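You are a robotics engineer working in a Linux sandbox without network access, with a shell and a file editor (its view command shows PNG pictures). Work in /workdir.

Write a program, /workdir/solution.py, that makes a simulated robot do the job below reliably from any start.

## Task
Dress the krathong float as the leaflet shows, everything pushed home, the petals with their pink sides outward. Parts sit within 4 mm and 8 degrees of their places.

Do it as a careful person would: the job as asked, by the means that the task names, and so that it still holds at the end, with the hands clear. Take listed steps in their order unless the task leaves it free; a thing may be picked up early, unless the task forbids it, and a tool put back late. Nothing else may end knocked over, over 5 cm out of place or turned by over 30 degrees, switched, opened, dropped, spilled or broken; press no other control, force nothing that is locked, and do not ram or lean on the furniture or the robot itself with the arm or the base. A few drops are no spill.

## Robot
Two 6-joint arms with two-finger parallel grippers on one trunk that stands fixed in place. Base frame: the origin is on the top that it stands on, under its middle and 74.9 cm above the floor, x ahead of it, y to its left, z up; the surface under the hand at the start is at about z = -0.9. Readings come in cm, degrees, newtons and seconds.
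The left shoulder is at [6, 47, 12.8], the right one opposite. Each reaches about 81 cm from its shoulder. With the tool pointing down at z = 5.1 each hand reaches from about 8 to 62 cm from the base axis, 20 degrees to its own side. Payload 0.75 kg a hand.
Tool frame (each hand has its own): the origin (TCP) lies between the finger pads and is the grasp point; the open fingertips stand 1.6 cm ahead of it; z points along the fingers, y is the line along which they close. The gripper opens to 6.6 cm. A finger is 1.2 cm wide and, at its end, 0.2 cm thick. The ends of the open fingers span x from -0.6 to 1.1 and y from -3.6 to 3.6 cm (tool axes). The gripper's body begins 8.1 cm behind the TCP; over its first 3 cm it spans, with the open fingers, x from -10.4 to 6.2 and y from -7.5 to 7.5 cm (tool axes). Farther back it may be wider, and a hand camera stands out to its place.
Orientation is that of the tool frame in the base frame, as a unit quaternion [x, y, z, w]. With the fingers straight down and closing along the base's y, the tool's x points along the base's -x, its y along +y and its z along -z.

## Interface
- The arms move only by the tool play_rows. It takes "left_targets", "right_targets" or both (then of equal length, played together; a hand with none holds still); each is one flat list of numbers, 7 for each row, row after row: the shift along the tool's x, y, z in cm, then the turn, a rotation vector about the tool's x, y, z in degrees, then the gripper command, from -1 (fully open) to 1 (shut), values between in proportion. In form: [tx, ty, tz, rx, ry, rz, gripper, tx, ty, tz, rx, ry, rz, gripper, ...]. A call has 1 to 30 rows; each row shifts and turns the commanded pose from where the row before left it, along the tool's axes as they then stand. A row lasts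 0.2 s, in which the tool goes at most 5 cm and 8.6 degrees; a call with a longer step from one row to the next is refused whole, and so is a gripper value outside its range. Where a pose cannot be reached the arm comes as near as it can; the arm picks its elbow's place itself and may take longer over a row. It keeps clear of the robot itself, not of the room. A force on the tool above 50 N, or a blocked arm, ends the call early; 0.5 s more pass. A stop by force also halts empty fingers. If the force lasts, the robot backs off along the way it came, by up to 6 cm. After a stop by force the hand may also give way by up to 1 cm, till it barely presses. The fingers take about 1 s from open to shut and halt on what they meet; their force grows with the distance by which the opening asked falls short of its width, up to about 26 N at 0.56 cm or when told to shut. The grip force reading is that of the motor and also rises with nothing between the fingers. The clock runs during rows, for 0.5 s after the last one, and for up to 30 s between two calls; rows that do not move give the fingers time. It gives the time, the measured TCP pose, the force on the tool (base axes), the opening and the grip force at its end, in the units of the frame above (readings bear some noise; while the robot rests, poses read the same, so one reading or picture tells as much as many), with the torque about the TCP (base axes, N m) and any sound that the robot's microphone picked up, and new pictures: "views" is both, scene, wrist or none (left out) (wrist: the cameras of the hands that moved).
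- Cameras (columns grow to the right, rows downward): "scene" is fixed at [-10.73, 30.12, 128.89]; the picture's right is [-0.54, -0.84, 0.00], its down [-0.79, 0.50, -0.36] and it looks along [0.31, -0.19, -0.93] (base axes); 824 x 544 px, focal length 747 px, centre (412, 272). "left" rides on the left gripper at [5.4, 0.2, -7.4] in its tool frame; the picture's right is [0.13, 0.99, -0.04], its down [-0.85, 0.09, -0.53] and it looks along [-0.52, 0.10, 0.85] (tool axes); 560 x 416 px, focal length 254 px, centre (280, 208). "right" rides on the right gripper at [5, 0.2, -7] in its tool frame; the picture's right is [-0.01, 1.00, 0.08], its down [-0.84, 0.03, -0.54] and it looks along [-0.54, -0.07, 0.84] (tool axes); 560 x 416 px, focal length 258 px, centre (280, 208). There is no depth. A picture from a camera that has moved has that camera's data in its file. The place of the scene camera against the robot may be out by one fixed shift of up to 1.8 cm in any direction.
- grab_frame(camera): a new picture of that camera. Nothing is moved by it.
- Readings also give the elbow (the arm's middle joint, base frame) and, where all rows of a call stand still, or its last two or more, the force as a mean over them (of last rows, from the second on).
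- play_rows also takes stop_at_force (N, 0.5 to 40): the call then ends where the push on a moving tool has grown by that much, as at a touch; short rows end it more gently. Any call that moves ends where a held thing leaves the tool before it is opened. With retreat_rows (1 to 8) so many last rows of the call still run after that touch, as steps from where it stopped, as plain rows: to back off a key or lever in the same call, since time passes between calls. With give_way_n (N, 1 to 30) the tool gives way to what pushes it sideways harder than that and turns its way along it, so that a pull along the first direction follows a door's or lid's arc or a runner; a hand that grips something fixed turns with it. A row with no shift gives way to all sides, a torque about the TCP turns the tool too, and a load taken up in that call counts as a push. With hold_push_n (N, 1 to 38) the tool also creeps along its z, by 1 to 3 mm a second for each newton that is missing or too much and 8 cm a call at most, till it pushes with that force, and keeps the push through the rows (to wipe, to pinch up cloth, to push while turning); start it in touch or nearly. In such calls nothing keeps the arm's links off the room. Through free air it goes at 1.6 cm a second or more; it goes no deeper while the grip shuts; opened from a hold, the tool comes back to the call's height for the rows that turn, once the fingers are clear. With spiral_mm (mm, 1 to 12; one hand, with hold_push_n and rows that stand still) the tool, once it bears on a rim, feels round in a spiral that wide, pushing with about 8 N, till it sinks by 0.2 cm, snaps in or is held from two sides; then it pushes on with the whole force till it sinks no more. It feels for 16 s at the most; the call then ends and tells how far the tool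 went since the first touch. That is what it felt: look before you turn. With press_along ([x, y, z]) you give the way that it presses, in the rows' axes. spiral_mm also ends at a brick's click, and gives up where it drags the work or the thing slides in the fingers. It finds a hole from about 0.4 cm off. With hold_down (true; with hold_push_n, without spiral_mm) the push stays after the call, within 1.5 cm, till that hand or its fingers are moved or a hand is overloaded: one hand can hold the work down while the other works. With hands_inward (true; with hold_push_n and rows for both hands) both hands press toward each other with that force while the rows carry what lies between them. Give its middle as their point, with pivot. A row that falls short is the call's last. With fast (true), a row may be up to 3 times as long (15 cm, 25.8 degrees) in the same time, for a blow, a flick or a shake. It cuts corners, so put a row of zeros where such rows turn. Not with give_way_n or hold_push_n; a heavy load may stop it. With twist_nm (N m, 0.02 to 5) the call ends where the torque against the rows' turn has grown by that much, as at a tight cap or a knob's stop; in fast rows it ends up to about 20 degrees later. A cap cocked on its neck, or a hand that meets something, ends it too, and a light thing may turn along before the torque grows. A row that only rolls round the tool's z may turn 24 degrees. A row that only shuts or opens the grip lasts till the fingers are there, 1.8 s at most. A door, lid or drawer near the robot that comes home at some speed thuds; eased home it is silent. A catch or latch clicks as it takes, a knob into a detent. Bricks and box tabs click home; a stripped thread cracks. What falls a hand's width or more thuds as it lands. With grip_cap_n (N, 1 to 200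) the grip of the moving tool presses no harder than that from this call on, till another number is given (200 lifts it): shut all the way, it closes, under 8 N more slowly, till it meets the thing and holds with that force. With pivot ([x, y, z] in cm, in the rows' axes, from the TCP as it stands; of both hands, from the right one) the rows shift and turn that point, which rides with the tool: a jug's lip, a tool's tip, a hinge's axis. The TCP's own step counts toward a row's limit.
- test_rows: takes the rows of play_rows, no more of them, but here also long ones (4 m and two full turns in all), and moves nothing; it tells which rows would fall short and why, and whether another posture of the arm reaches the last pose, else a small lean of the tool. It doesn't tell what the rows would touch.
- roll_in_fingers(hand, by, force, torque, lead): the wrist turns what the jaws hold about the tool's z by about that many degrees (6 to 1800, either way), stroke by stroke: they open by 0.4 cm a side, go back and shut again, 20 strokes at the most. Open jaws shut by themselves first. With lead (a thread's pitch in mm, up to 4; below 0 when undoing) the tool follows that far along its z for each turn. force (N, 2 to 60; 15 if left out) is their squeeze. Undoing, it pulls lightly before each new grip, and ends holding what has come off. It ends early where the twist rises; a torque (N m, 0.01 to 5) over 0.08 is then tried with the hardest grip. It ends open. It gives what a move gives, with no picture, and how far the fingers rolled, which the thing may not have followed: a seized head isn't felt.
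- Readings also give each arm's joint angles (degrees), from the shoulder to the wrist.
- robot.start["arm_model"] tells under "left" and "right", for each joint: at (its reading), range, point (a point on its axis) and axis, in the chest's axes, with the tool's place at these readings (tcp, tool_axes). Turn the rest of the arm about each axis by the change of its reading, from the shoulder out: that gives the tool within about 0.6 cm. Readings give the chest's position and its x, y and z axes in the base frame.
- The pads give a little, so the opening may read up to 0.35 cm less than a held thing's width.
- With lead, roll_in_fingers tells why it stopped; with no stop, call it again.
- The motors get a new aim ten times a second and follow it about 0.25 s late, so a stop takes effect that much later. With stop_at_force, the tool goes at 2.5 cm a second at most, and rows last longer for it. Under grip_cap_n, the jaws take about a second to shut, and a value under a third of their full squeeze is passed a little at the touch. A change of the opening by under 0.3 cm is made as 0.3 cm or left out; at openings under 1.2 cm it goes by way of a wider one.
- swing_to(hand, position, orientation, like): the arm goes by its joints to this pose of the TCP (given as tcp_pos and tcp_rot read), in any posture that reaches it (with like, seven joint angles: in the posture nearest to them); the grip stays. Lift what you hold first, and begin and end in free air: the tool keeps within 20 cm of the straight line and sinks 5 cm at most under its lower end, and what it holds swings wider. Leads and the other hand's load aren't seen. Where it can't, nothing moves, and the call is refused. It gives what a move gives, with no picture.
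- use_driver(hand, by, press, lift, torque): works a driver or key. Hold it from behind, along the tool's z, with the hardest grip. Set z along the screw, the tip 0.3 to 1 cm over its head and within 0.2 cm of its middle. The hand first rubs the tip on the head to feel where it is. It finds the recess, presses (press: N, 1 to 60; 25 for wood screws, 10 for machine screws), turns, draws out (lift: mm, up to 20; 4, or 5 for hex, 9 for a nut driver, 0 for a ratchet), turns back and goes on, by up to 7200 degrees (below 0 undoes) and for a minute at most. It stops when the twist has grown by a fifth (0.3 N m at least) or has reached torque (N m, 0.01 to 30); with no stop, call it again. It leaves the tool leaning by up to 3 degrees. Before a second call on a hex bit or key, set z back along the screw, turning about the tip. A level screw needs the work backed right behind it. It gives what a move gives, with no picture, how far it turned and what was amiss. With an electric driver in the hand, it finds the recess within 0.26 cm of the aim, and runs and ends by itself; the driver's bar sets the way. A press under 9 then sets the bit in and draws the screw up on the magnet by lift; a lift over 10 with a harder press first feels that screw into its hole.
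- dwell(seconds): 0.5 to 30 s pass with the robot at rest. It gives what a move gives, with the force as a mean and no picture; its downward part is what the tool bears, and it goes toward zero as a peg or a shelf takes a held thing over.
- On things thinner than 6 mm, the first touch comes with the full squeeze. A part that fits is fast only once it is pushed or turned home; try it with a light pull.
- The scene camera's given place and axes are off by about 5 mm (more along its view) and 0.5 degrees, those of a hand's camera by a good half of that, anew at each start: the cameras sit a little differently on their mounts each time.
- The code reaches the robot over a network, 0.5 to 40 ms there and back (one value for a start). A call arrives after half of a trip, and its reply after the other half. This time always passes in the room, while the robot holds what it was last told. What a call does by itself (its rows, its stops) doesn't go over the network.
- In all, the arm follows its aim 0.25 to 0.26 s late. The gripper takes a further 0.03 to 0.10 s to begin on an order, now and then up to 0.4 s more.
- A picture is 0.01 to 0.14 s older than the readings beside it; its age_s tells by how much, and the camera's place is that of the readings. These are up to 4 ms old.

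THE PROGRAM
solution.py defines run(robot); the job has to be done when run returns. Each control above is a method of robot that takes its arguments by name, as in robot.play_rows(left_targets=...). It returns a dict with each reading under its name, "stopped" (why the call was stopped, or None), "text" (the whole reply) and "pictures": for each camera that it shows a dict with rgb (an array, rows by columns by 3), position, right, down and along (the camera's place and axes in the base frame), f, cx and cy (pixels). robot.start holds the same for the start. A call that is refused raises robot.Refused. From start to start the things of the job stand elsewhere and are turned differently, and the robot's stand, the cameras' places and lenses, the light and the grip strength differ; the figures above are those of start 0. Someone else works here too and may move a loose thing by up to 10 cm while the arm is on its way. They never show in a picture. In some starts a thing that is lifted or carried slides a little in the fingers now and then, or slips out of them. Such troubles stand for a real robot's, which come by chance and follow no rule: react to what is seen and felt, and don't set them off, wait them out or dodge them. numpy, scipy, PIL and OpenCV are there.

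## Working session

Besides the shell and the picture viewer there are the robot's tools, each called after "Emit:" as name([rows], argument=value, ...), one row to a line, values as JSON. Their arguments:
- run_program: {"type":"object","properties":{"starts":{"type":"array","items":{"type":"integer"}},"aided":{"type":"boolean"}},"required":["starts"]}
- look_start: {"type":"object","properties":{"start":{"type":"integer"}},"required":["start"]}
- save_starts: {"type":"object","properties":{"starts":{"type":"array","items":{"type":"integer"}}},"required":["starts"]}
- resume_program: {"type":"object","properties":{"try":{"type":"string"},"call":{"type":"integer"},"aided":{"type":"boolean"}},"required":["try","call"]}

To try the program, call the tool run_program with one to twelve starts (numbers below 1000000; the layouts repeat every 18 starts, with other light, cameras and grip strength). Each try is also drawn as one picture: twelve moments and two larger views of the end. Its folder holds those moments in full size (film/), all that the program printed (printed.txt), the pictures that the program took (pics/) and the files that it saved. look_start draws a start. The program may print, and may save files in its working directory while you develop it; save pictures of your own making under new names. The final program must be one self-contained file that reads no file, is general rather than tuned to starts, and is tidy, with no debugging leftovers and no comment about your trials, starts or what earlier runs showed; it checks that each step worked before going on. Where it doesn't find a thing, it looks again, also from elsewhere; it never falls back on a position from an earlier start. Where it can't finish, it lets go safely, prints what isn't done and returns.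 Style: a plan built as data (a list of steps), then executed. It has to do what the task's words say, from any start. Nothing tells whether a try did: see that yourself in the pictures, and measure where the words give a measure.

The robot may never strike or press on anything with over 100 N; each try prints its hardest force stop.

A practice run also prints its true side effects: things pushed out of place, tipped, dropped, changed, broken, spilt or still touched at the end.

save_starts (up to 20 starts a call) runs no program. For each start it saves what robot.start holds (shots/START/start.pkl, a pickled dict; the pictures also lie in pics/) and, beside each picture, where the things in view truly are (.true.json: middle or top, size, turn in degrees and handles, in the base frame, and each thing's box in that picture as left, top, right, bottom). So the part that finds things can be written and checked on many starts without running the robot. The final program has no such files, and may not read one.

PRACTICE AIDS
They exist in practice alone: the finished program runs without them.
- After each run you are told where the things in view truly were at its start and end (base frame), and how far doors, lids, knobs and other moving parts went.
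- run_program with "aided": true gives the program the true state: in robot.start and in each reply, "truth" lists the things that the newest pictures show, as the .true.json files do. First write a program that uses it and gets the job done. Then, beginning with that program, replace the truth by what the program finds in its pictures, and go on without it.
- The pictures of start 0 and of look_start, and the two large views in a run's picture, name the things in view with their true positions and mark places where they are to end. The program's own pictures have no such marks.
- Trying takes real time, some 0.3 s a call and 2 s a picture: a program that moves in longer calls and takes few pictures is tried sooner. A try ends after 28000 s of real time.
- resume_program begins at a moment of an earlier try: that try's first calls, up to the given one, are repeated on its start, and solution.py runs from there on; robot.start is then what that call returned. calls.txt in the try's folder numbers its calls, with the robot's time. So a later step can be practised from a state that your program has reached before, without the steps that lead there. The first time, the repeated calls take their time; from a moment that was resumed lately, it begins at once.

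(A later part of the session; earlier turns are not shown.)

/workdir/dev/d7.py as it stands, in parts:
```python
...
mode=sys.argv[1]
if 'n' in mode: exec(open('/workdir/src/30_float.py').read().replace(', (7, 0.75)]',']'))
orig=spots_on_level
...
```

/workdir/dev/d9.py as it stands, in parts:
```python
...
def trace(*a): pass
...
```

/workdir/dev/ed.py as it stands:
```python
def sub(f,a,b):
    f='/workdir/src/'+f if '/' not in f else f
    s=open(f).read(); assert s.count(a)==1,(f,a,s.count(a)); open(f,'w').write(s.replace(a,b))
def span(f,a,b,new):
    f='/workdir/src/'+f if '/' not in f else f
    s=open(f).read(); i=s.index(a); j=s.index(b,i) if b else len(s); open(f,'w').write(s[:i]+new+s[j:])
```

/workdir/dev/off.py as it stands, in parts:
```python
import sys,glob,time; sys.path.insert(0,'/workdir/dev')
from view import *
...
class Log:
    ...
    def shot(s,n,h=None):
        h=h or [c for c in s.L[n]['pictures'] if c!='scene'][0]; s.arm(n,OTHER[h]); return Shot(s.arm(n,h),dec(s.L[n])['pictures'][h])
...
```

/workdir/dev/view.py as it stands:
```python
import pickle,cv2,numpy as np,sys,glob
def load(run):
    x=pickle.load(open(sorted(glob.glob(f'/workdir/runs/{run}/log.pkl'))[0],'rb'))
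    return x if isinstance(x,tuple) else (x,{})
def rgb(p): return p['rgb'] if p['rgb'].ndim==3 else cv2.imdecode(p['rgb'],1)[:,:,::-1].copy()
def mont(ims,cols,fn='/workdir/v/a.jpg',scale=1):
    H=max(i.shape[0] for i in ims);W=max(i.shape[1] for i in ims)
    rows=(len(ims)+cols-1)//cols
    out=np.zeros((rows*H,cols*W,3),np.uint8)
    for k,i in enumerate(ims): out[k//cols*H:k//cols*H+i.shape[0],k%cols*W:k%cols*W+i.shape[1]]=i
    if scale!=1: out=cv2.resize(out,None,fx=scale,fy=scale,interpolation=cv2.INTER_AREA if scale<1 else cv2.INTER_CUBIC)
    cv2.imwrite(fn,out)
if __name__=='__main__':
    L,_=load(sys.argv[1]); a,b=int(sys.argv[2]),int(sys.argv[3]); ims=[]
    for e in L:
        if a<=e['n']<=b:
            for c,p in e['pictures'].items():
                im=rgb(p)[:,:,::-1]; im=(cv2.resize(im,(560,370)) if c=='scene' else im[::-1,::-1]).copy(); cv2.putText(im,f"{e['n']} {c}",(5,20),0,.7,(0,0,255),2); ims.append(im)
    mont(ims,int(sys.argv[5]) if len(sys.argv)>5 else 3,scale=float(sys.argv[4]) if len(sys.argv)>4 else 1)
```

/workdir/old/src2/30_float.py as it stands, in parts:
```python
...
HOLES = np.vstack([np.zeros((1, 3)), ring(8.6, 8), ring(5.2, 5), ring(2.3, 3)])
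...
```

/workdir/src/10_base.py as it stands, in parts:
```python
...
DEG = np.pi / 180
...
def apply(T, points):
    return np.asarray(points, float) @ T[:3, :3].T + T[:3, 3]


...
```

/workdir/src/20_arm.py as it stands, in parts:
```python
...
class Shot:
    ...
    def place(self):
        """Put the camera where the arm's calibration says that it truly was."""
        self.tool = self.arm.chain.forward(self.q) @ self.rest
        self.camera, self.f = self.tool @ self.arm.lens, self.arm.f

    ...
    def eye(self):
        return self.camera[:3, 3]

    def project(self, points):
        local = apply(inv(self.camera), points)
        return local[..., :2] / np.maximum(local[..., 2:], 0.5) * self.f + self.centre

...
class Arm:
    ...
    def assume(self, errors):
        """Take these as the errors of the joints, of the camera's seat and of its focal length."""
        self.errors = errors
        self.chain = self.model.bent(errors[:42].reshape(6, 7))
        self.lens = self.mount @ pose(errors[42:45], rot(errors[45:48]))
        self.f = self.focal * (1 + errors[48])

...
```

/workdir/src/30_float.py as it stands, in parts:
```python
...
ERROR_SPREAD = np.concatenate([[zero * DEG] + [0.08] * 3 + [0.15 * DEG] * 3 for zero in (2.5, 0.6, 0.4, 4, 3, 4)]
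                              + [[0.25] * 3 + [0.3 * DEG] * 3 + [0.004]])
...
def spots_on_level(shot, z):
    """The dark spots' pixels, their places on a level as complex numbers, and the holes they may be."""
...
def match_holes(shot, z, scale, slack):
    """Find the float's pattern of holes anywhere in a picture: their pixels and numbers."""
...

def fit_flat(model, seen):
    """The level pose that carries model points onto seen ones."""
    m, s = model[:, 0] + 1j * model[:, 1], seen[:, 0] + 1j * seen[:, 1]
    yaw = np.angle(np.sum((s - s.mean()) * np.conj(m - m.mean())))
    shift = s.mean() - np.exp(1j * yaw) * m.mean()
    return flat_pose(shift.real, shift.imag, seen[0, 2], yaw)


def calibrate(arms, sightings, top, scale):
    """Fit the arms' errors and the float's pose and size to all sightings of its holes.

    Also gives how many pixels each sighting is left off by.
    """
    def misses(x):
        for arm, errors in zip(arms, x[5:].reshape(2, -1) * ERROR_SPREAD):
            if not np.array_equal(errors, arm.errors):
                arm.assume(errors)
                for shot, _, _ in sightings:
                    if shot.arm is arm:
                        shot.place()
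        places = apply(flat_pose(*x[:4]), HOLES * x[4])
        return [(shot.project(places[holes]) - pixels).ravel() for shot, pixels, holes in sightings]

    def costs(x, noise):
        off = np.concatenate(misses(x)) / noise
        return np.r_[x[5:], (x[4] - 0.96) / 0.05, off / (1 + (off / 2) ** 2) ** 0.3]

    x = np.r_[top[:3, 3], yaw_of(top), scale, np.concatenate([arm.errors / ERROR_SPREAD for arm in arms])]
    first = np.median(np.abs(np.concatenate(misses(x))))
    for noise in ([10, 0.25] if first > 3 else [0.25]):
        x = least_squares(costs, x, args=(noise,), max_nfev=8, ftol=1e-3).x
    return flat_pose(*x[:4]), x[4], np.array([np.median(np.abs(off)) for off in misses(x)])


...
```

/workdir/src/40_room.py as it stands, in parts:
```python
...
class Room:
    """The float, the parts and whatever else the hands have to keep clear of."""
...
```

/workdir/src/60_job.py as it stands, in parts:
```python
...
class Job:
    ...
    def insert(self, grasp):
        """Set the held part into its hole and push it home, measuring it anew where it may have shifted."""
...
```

View /workdir/v/a.jpg

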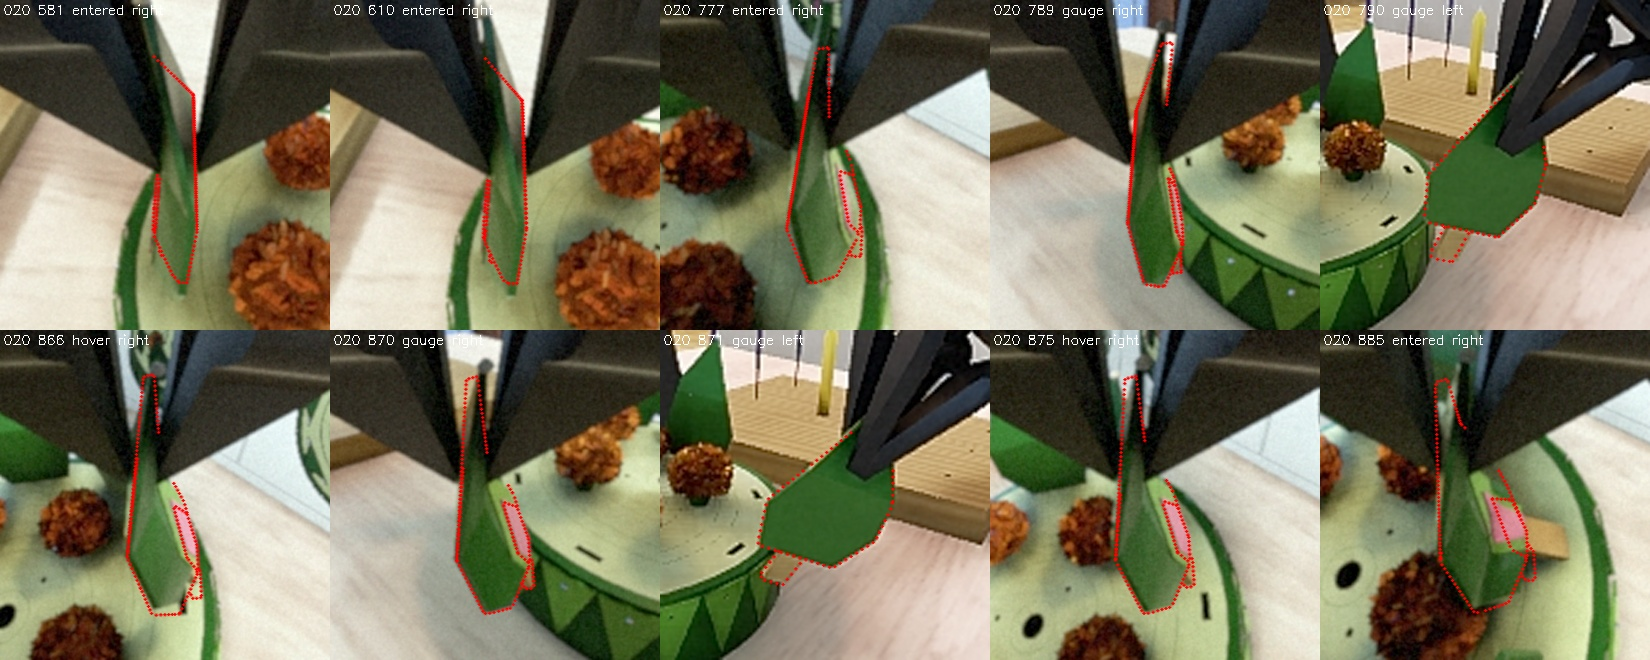

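```bash
cd /workdir && cat > dev/s9.py <<'EOF'
import re,glob,sys,numpy as np
np.set_printoptions(precision=2,suppress=True,linewidth=200)
R=[]
for f in sorted(sum([glob.glob(f'/workdir/runs/{r}_start*/trace.txt') for r in sys.argv[1:]],[])):
    if 'start15/' in f: continue
    on=False
    for l in open(f):
        w=l.split()
        if len(w)<3: continue
        A=lambda:[np.array(x.split(),float) for x in re.findall(r'\[([^\]]*)\]',l)]
        if w[2]=='gauge': hold=A()[0]
        if w[2]=='hover': hm=A()[1][0]
        if w[2]=='shift': on=True; C=[]; ent=None
        if w[2]=='creep' and on: a=A(); C.append((a[0][2],a[1][2]-4))
        if w[2]=='entered': on=False; ent=A()
        if w[2] in('SUNK','MISS'):
            on=False; C=np.array(C); k=max(np.nonzero(C[:,0]>.5)[0]); R.append(dict(run=f.split('/')[-2][9:],n=w[0],kind=w[3]+('U' if w[3]=='petal' and np.linalg.norm(hold)>6.2 else ''),ok=w[2]=='SUNK',C=C[k+1:],ent=ent,hm=hm,d=float(w[6])))
if __name__=='__main__':
  for kind in 'marigold petal petalU candle incense'.split():
    S=[r for r in R if r['kind']==kind]; ok=[r for r in S if r['ok']]
    print(kind,len(ok),'ok max push',np.percentile([r['C'][:-1,1].max() for r in ok],[10,50,75,90,95,100]),'match ratio',np.percentile([r['ent'][1][1]/r['hm'] for r in ok],[0,2,5,10,50]),'gap',np.percentile([np.linalg.norm(r['ent'][0]) for r in ok],[50,90,95,100]),'plain misses',sum(not r['ok'] and r['ent'] is None for r in S))
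    for r in S:
        if not r['ok'] and (r['ent'] is not None): print('    ',r['run'],r['n'],' '.join('%.2f:%.1f'%tuple(c) for c in r['C']),r['ent'][0],r['ent'][1][:2],r['hm'],r['d'])
EOF
python dev/s9.py 017 018 023; grep -h " seated " runs/01[78]*/trace.txt runs/023*/trace.txt | grep True | python -c "
import sys,re,numpy as np
D={}
for l in sys.stdin: D.setdefault(l.split()[3],[]).append(float(re.findall(r'\[([^\]]*)\]',l)[0].split()[2]))
for k,v in D.items(): print(k,len(v),np.sort(v)[[0,len(v)//2]],np.sort(v)[-6:])"
```

```text
marigold 171 ok max push [-0.2  0.4  0.7  1.1  1.2  3.5] match ratio [0.75 0.8  0.87 0.91 1.02] gap [0.32 0.52 0.59 0.71] plain misses 11
     540 317 0.26:-2.5 -0.11:-1.0 -0.55:-0.1 -0.78:-0.3 [ 0.03 -0.64 -0.06] [14.55  0.51] 0.48 1.26
petal 146 ok max push [-0.15  0.5   0.9   1.8   2.83  3.8 ] match ratio [0.69 0.82 0.85 0.92 1.04] gap [0.2  0.52 0.65 0.82] plain misses 18
     551 789 0.16:-2.5 0.13:-2.4 0.12:-5.3 0.17:-2.2 0.16:0.1 -0.19:0.1 -0.18:-1.2 -0.23:-0.7 -0.72:-2.7 [ 0.71 -1.47  0.08] [19.31  0.31] 0.37 0.74
petalU 194 ok max push [-0.27  0.5   0.88  1.2   1.77  3.9 ] match ratio [0.77 0.84 0.87 0.9  1.  ] gap [0.22 0.49 0.64 0.8 ] plain misses 19
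     361 581 0.43:-1.1 0.40:-3.9 0.23:-0.3 -0.16:-0.2 -0.22:-0.7 -0.46:-0.8 -0.77:0.2 [ 0.28  0.94 -0.5 ] [7.38 0.38] 0.39 0.77
     365 634 0.38:0.5 0.09:-0.9 -0.14:-0.3 -0.57:-0.3 -1.06:-1.8 [ 0.43  0.76 -0.44] [9.52 0.47] 0.45 1.07
     372 874 0.24:0.4 -0.08:0.0 -0.40:1.1 -0.52:2.8 -0.60:9.7 [ 0.24  0.07 -0.15] [4.65 0.52] 0.49 0.73
     555 974 0.41:-0.1 -0.06:0.1 -0.36:0.6 -0.69:0.2 [1.2  0.19 0.11] [11.99  0.4 ] 0.35 0.7
     555 1006 0.37:-1.0 -0.06:-1.3 -0.16:1.1 -0.32:-0.2 -1.17:0.9 [0.62 0.5  0.03] [11.25  0.4 ] 0.42 2.71
     555 1121 0.30:0.3 -0.12:0.6 -0.30:1.4 -0.61:1.7 -0.93:0.5 [0.7  0.74 0.19] [7.3  0.31] 0.57 0.93
     555 1153 0.48:-0.3 0.19:-0.8 -0.13:1.4 -0.44:0.8 -0.78:0.3 [-1.37  0.04  0.16] [10.57  0.35] 0.54 0.88
     1020 581 0.36:0.0 0.02:0.1 -0.34:0.2 -0.60:0.2 -0.97:0.0 [-0.05 -1.46 -0.14] [12.47  0.48] 0.51 1.05
     1020 610 0.37:-0.7 0.08:0.4 -0.28:0.2 -0.65:-0.1 [-0.05 -1.11 -0.1 ] [9.51 0.45] 0.46 0.65
     1020 777 0.28:-0.9 0.05:0.2 0.04:2.8 -0.63:0.2 -0.92:0.2 [ 0.36  0.84 -0.5 ] [11.13  0.44] 0.39 0.96
     1020 890 0.31:-0.6 0.01:0.9 -0.02:3.9 -0.31:0.6 -1.12:-1.4 [ 0.67  0.01 -0.05] [6.37 0.3 ] 0.41 2.64
candle 33 ok max push [-0.3   0.4   0.9   1.    1.14  1.7 ] match ratio [0.86 0.86 0.87 0.88 0.93] gap [0.75 1.1  1.15 1.23] plain misses 0
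     361 1029 0.38:-0.6 -0.03:0.0 -0.25:0.0 -0.75:-2.8 [0.99 0.15 0.06] [8.06 0.53] 0.59 0.77
     363 1043 0.50:-1.4 0.44:-2.5 0.38:-2.2 0.39:-0.5 0.15:0.1 -0.18:-1.8 -0.64:-1.9 -0.97:-2.0 [ 1.3   0.2  -0.04] [8.54 0.52] 0.54 1.03
     375 1148 0.33:-1.3 0.06:0.5 -0.22:0.7 -0.69:-0.3 [ 0.96  0.31 -0.07] [5.9  0.42] 0.48 0.76
     375 1172 0.49:0.0 0.10:0.8 -0.25:0.2 -0.58:-0.2 -0.94:-0.5 [ 0.97  0.31 -0.09] [6.38 0.42] 0.46 0.95
     375 1197 0.31:-0.3 -0.06:0.0 -0.32:2.2 -0.94:-3.3 [ 0.99  0.33 -0.05] [6.8  0.43] 0.46 0.99
     375 1222 0.34:0.7 0.02:-0.1 -0.29:-1.3 -0.66:0.0 [ 1.07  0.35 -0.09] [7.43 0.42] 0.47 0.67
     375 1247 0.37:0.5 0.04:-0.1 -0.23:1.1 -0.62:0.6 -1.01:-0.2 [ 0.98  0.35 -0.06] [6.23 0.43] 0.47 1.02
incense 101 ok max push [-0.9  0.3  0.8  1.1  1.2  1.7] match ratio [0.84 0.9  0.93 0.95 1.  ] gap [0.14 0.27 0.35 0.64] plain misses 14
     374 1034 0.39:-0.2 0.07:-0.6 -0.15:2.0 -0.75:5.2 [0.42 0.27 0.44] [3.21 0.58] 0.6 0.81
     545 1046 0.25:1.4 -0.08:0.0 -0.42:1.0 -0.66:2.6 [-0.02 -0.08  0.23] [0.59 0.57] 0.57 0.67
     557 1048 0.38:-0.4 -0.04:-7.9 -0.08:-5.3 -0.43:-2.1 -0.51:-0.8 -0.99:-0.4 [0.06 0.07 0.14] [0.99 0.56] 0.53 1.14
candle 33 [-0.23 -0.02] [0.04 0.07 0.08 0.11 0.12 0.15]
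petal 285 [-0.21  0.08] [0.23 0.27 0.28 0.3  0.37 0.42]
marigold 226 [-0.25  0.04] [0.2  0.21 0.22 0.23 0.4  0.56]
incense 99 [-0.29 -0.05] [0.1  0.11 0.11 0.12 0.21 0.25]
```

```bash
cd /workdir && python - <<'EOF'
import sys; sys.path.insert(0,'/workdir/dev')
from ed import *
f='src/30_float.py'
sub(f,'def fit_flat(model, seen):','''def holes_nearby(shot, room):
    """The few holes that a slanting picture shows about where they are expected: their pixels and numbers."""
    pixels, _, may_be = spots_on_level(shot, room.top[2, 3])
    offs = pixels[:, None] - shot.project(apply(room.top, HOLES * room.scale))
    alike = [np.linalg.norm(offs - off, axis=2) < 2 for off in offs[may_be] if np.linalg.norm(off) < 16]
    spots, holes = np.nonzero(max(alike, key=np.sum, default=may_be & False))
    return pixels[spots], holes


def fit_flat(model, seen):''')
EOF
cat > dev/d12.py <<'EOF'
import os,gc; os.environ['OMP_NUM_THREADS']=os.environ['OPENBLAS_NUM_THREADS']='1'
exec(open('/workdir/dev/off.py').read())
def trace(*a): pass
for name in sys.argv[1:]:
    lg=sh=E=room=S=few=arms=None; gc.collect(); lg=Log(name); out=name[9:]; arms=list(lg.arms.values())
    E=[e for e in lg.L if e.get('state',{}).get('step') in('learn_arms','refine_arms')][-36:]; st=E[-1]['state']; room=Room(st['top'],st['s'])
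    for a in arms: a.assume(st['errors'][a.hand])
    S=[];few=[]
    for e in E:
        sh=lg.shot(e['n']); px,hs=match_holes(sh,room.top[2,3],room.scale,.8)
        if len(hs)<9:
            n=len(hs); px,hs=holes_nearby(sh,room); off=(px-sh.project(apply(room.top,HOLES[hs]*room.scale))).mean(0) if len(hs) else 0
            few.append((len(S),e['n'],n,len(hs),np.round(off,1)))
            if len(hs)<4: continue
        S.append((sh,px,hs))
    top,s,m=calibrate(arms,S,room.top,room.scale)
    print(out,top[:3,3],round(s,3),m.max().round(2),[np.abs(a.errors/ERROR_SPREAD).max().round(1).item() for a in arms],' | '.join('%d %d>%d %s %.2f'%(*f[1:],m[min(f[0],len(m)-1)]) for f in few),flush=True)
EOF
(python dev/d12.py 023_start15 023_start1055 023_start1020 018_start553 & python dev/d12.py 023_start1053 023_start1059 023_start1019 018_start557; wait) 2>&1 | tail; python - <<'EOF'
import sys; sys.argv=['','017','018','023']; __name__='x'
exec(open('/workdir/dev/s9.py').read())
for k in('petal','petalU','marigold','incense','candle'):
    X=np.abs([r['ent'][0] for r in R if r['ok'] and r['kind']==k]); print(k,np.sort(X[:,0])[-8:],np.sort(X[:,1])[-5:])
EOF
```

```text
15 [39.2  -6.84  2.97] 0.929 4.48 [1.6, 1.8] 89 3>4 [-10.4  -3. ] 4.48 | 93 6>6 [-1.5 -1.2] 0.13 | 99 8>10 [0.8 0.5] 0.16
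1053 [37.27 -2.63  3.67] 0.926 0.26 [2.7, 1.7] 67 7>8 [1.9 1.7] 0.19 | 85 5>8 [ 0.2 -1.7] 0.07 | 89 7>8 [ 0.3 -1.1] 0.12
1055 [35.33 -7.14  3.  ] 0.977 0.23 [2.2, 2.8] 72 8>10 [-1.6 -0.7] 0.13 | 90 8>8 [-2.7  0.6] 0.19 | 94 8>9 [1.5 1.1] 0.09
1059 [39.12 -6.87  2.87] 0.928 0.99 [1.3, 2.8] 70 4>7 [0.2 1.1] 0.08 | 75 8>8 [0.  0.2] 0.29 | 97 8>8 [-0.2  0.1] 0.16
1020 [36.33 -3.15  3.48] 0.966 0.2 [1.0, 2.4] 85 6>7 [1.1 1.5] 0.07 | 89 7>9 [1.2 1.6] 0.16
1019 [35.32 -7.03  3.05] 0.977 0.29 [2.2, 1.6] 14 8>15 [-0.   0.2] 0.06 | 22 8>16 [-0.2  0.2] 0.06 | 76 7>14 [-0.1  1.5] 0.08 | 80 7>15 [-0.7  0.1] 0.08 | 82 8>15 [-0.2  0.1] 0.10 | 92 8>8 [-1.8  0. ] 0.13 | 96 7>8 [-1.8 -0.6] 0.13
553 [39.74 -2.39  3.18] 0.932 0.19 [1.3, 1.1] 64 7>7 [ 0.4 -0.9] 0.06 | 69 6>6 [-0.2 -0.6] 0.19 | 88 5>6 [-1.7  0.5] 0.06 | 92 6>7 [-0.6  0.7] 0.12
557 [36.21  2.62  3.36] 0.944 0.25 [2.0, 1.3] 64 6>7 [2. 2.] 0.13 | 66 8>11 [0.6 1.3] 0.11 | 68 8>9 [0.8 1.7] 0.09 | 90 6>6 [1.1 0.8] 0.25
petal [0.19 0.22 0.24 0.3  0.31 0.33 0.34 0.48] [0.66 0.67 0.73 0.73 0.73]
petalU [0.16 0.16 0.17 0.2  0.34 0.37 0.44 0.52] [0.59 0.59 0.64 0.71 0.71]
marigold [0.5  0.5  0.53 0.53 0.54 0.58 0.6  0.63] [0.59 0.62 0.62 0.65 0.7 ]
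incense [0.22 0.24 0.25 0.27 0.33 0.38 0.39 0.58] [0.12 0.14 0.18 0.19 0.26]
candle [0.87 0.92 0.94 0.94 1.08 1.08 1.16 1.19] [0.38 0.43 0.48 0.56 0.58]
```

```bash
cd /workdir && ls runs/023_start15/film/ | tr '\n' ' '; python - <<'EOF'
import cv2,glob,sys; sys.path.insert(0,'/workdir/dev')
from view import mont
fs=sorted(glob.glob('/workdir/runs/023_start15/film/*'))
ims=[cv2.imread(fs[7]),cv2.imread('/workdir/shots/15/pics/000_scene.png')]; print([i.shape for i in ims]); mont(ims,2)
EOF
```

```text
00_0s.png 01_59s.png 02_101s.png 03_169s.png 04_277s.png 05_382s.png 06_586s.png 07_760s.png 08_937s.png 09_1153s.png 10_1347s.png 11_1634s.png [(400, 640, 3), (544, 824, 3)]
```

View /workdir/v/a.jpg

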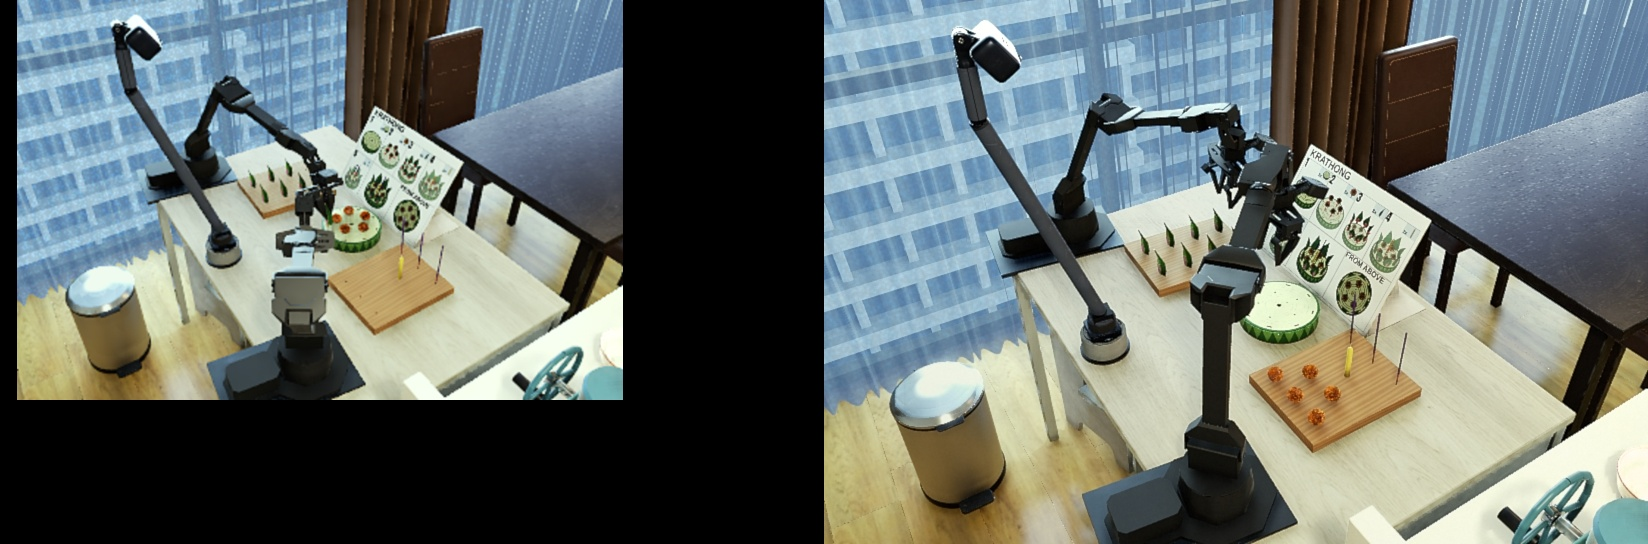

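```bash
cd /workdir && cat > dev/d13.py <<'EOF'
import os,gc; os.environ['OMP_NUM_THREADS']=os.environ['OPENBLAS_NUM_THREADS']='1'
exec(open('/workdir/dev/off.py').read())
def trace(*a): pass
base=ERROR_SPREAD.copy()
exec(open('/workdir/src/30_float.py').read().replace('([10, 0.25] if first > 3 else [0.25])','(3,1,.25)'))
for name in sys.argv[1:]:
    lg=sh=E=room=S=few=arms=None; gc.collect(); lg=Log(name); arms=list(lg.arms.values())
    E=[e for e in lg.L if e.get('state',{}).get('step') in('learn_arms','refine_arms')][-36:]; st=E[-1]['state']; room=Room(st['top'],st['s'])
    for a in arms: a.assume(st['errors'][a.hand])
    S=[]
    for e in E:
        sh=lg.shot(e['n']); px,hs=match_holes(sh,room.top[2,3],room.scale,.8)
        if len(hs)<9: px,hs=holes_nearby(sh,room)
        S.append((sh,px,hs))
    sh,px,hs=S[26]; P=apply(room.top,HOLES[hs]*room.scale); print(name,sh.q/DEG,len(hs),(px-sh.project(P)).mean(0)); q0=sh.q
    for j in range(6):
        def f(x): sh.q=q0+np.eye(6)[j]*x; sh.place(); return (px-sh.project(P)).ravel()
        r=least_squares(f,[0.]); print('  j',j,r.x/DEG,np.sqrt(np.mean(r.fun**2)).round(2),end='')
    sh.q=q0; sh.place(); print()
    for k in (1,4):
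        ERROR_SPREAD=base*k; top,s,m=calibrate(arms,S,room.top,room.scale); z=arms[1].errors/base
        print('  k',k,top[:3,3],m[26].round(2),m.max().round(2),m.mean().round(3),[(divmod(int(i),7),z[i].round(1).item()) for i in np.argsort(-abs(z))[:5]])
EOF
(python dev/d13.py 023_start15 023_start1041 > /tmp/o1 & python dev/d13.py 023_start1059 018_start555 > /tmp/o2; wait) 2>&1 | tail; cat /tmp/o1 /tmp/o2
```

```text
023_start15 [ 66.27 -36.9  150.63  -1.33  17.71   4.08] 4 [-10.37  -3.02]
  j 0 [1.2] 1.83  j 1 [-0.54] 7.1  j 2 [-0.47] 6.51  j 3 [0.5] 7.62  j 4 [-0.9] 6.21  j 5 [-2.57] 5.49
  k 1 [39.2  -6.84  2.97] 4.47 4.47 0.242 [((0, 5), 1.8), ((6, 2), -1.5), ((2, 6), 1.4), ((2, 3), 1.1), ((3, 3), -1.0)]
  k 4 [39.27 -6.84  2.95] 4.59 4.59 0.245 [((0, 5), 2.6), ((2, 3), 2.4), ((2, 6), 1.9), ((6, 4), -1.6), ((3, 3), -1.4)]
023_start1041 [ 69.56 -31.09 145.12  -8.22  22.19  12.89] 15 [-2.11  0.36]
  j 0 [0.2] 0.53  j 1 [0.04] 1.51  j 2 [-0.] 1.53  j 3 [0.34] 1.23  j 4 [-0.06] 1.49  j 5 [-0.27] 1.39
  k 1 [39.16 -7.06  2.93] 0.33 0.96 0.167 [((2, 6), -2.9), ((2, 3), -2.6), ((0, 5), 2.5), ((1, 2), -1.6), ((4, 3), -1.4)]
  k 4 [39.18 -7.1   2.91] 0.2 0.83 0.158 [((0, 5), 3.8), ((2, 6), -3.6), ((2, 3), -2.8), ((4, 3), -2.3), ((1, 2), -2.2)]
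023_start1059 [ 70.62 -34.75 146.33 -13.09  20.79  19.21] 14 [-5.33 -0.21]
  j 0 [0.67] 0.37  j 1 [-0.02] 3.8  j 2 [-0.1] 3.71  j 3 [0.74] 3.38  j 4 [-0.37] 3.34  j 5 [-1.05] 3.35
  k 1 [39.12 -6.87  2.88] 1.03 1.03 0.146 [((2, 6), -2.7), ((0, 5), 2.4), ((1, 2), -1.4), ((6, 1), 1.3), ((6, 2), -1.2)]
  k 4 [39.22 -6.88  2.86] 0.23 0.88 0.138 [((2, 6), -6.4), ((4, 6), -3.8), ((0, 5), 2.8), ((3, 6), 2.8), ((5, 2), 2.4)]
018_start555 [ 57.09 -31.47 144.75  34.91  25.56 -45.4 ] 14 [-1.82 -1.47]
  j 0 [0.21] 0.93  j 1 [-0.18] 1.27  j 2 [-0.13] 1.21  j 3 [0.82] 1.24  j 4 [-0.02] 1.66  j 5 [-0.75] 0.68
  k 1 [37.31 -2.2   2.89] 0.31 0.33 0.142 [((2, 6), -3.7), ((1, 2), -2.0), ((1, 1), -1.6), ((5, 5), 1.5), ((2, 3), -1.4)]
  k 4 [37.38 -2.19  2.88] 0.2 0.33 0.138 [((2, 6), -4.2), ((6, 5), -3.2), ((1, 2), -2.6), ((4, 3), -2.4), ((3, 3), 2.2)]
```

```bash
cd /workdir && wc -l src/*.py && ls
```

```text
  199 src/10_base.py
  169 src/15_shapes.py
  252 src/20_arm.py
   85 src/25_outline.py
  138 src/30_float.py
  192 src/40_room.py
  174 src/50_find.py
  145 src/55_plan.py
  479 src/60_job.py
 1833 total
build.py
dev
mont.py
old
pics
runs
shots
solution.py
src
start0
v
z.py
```

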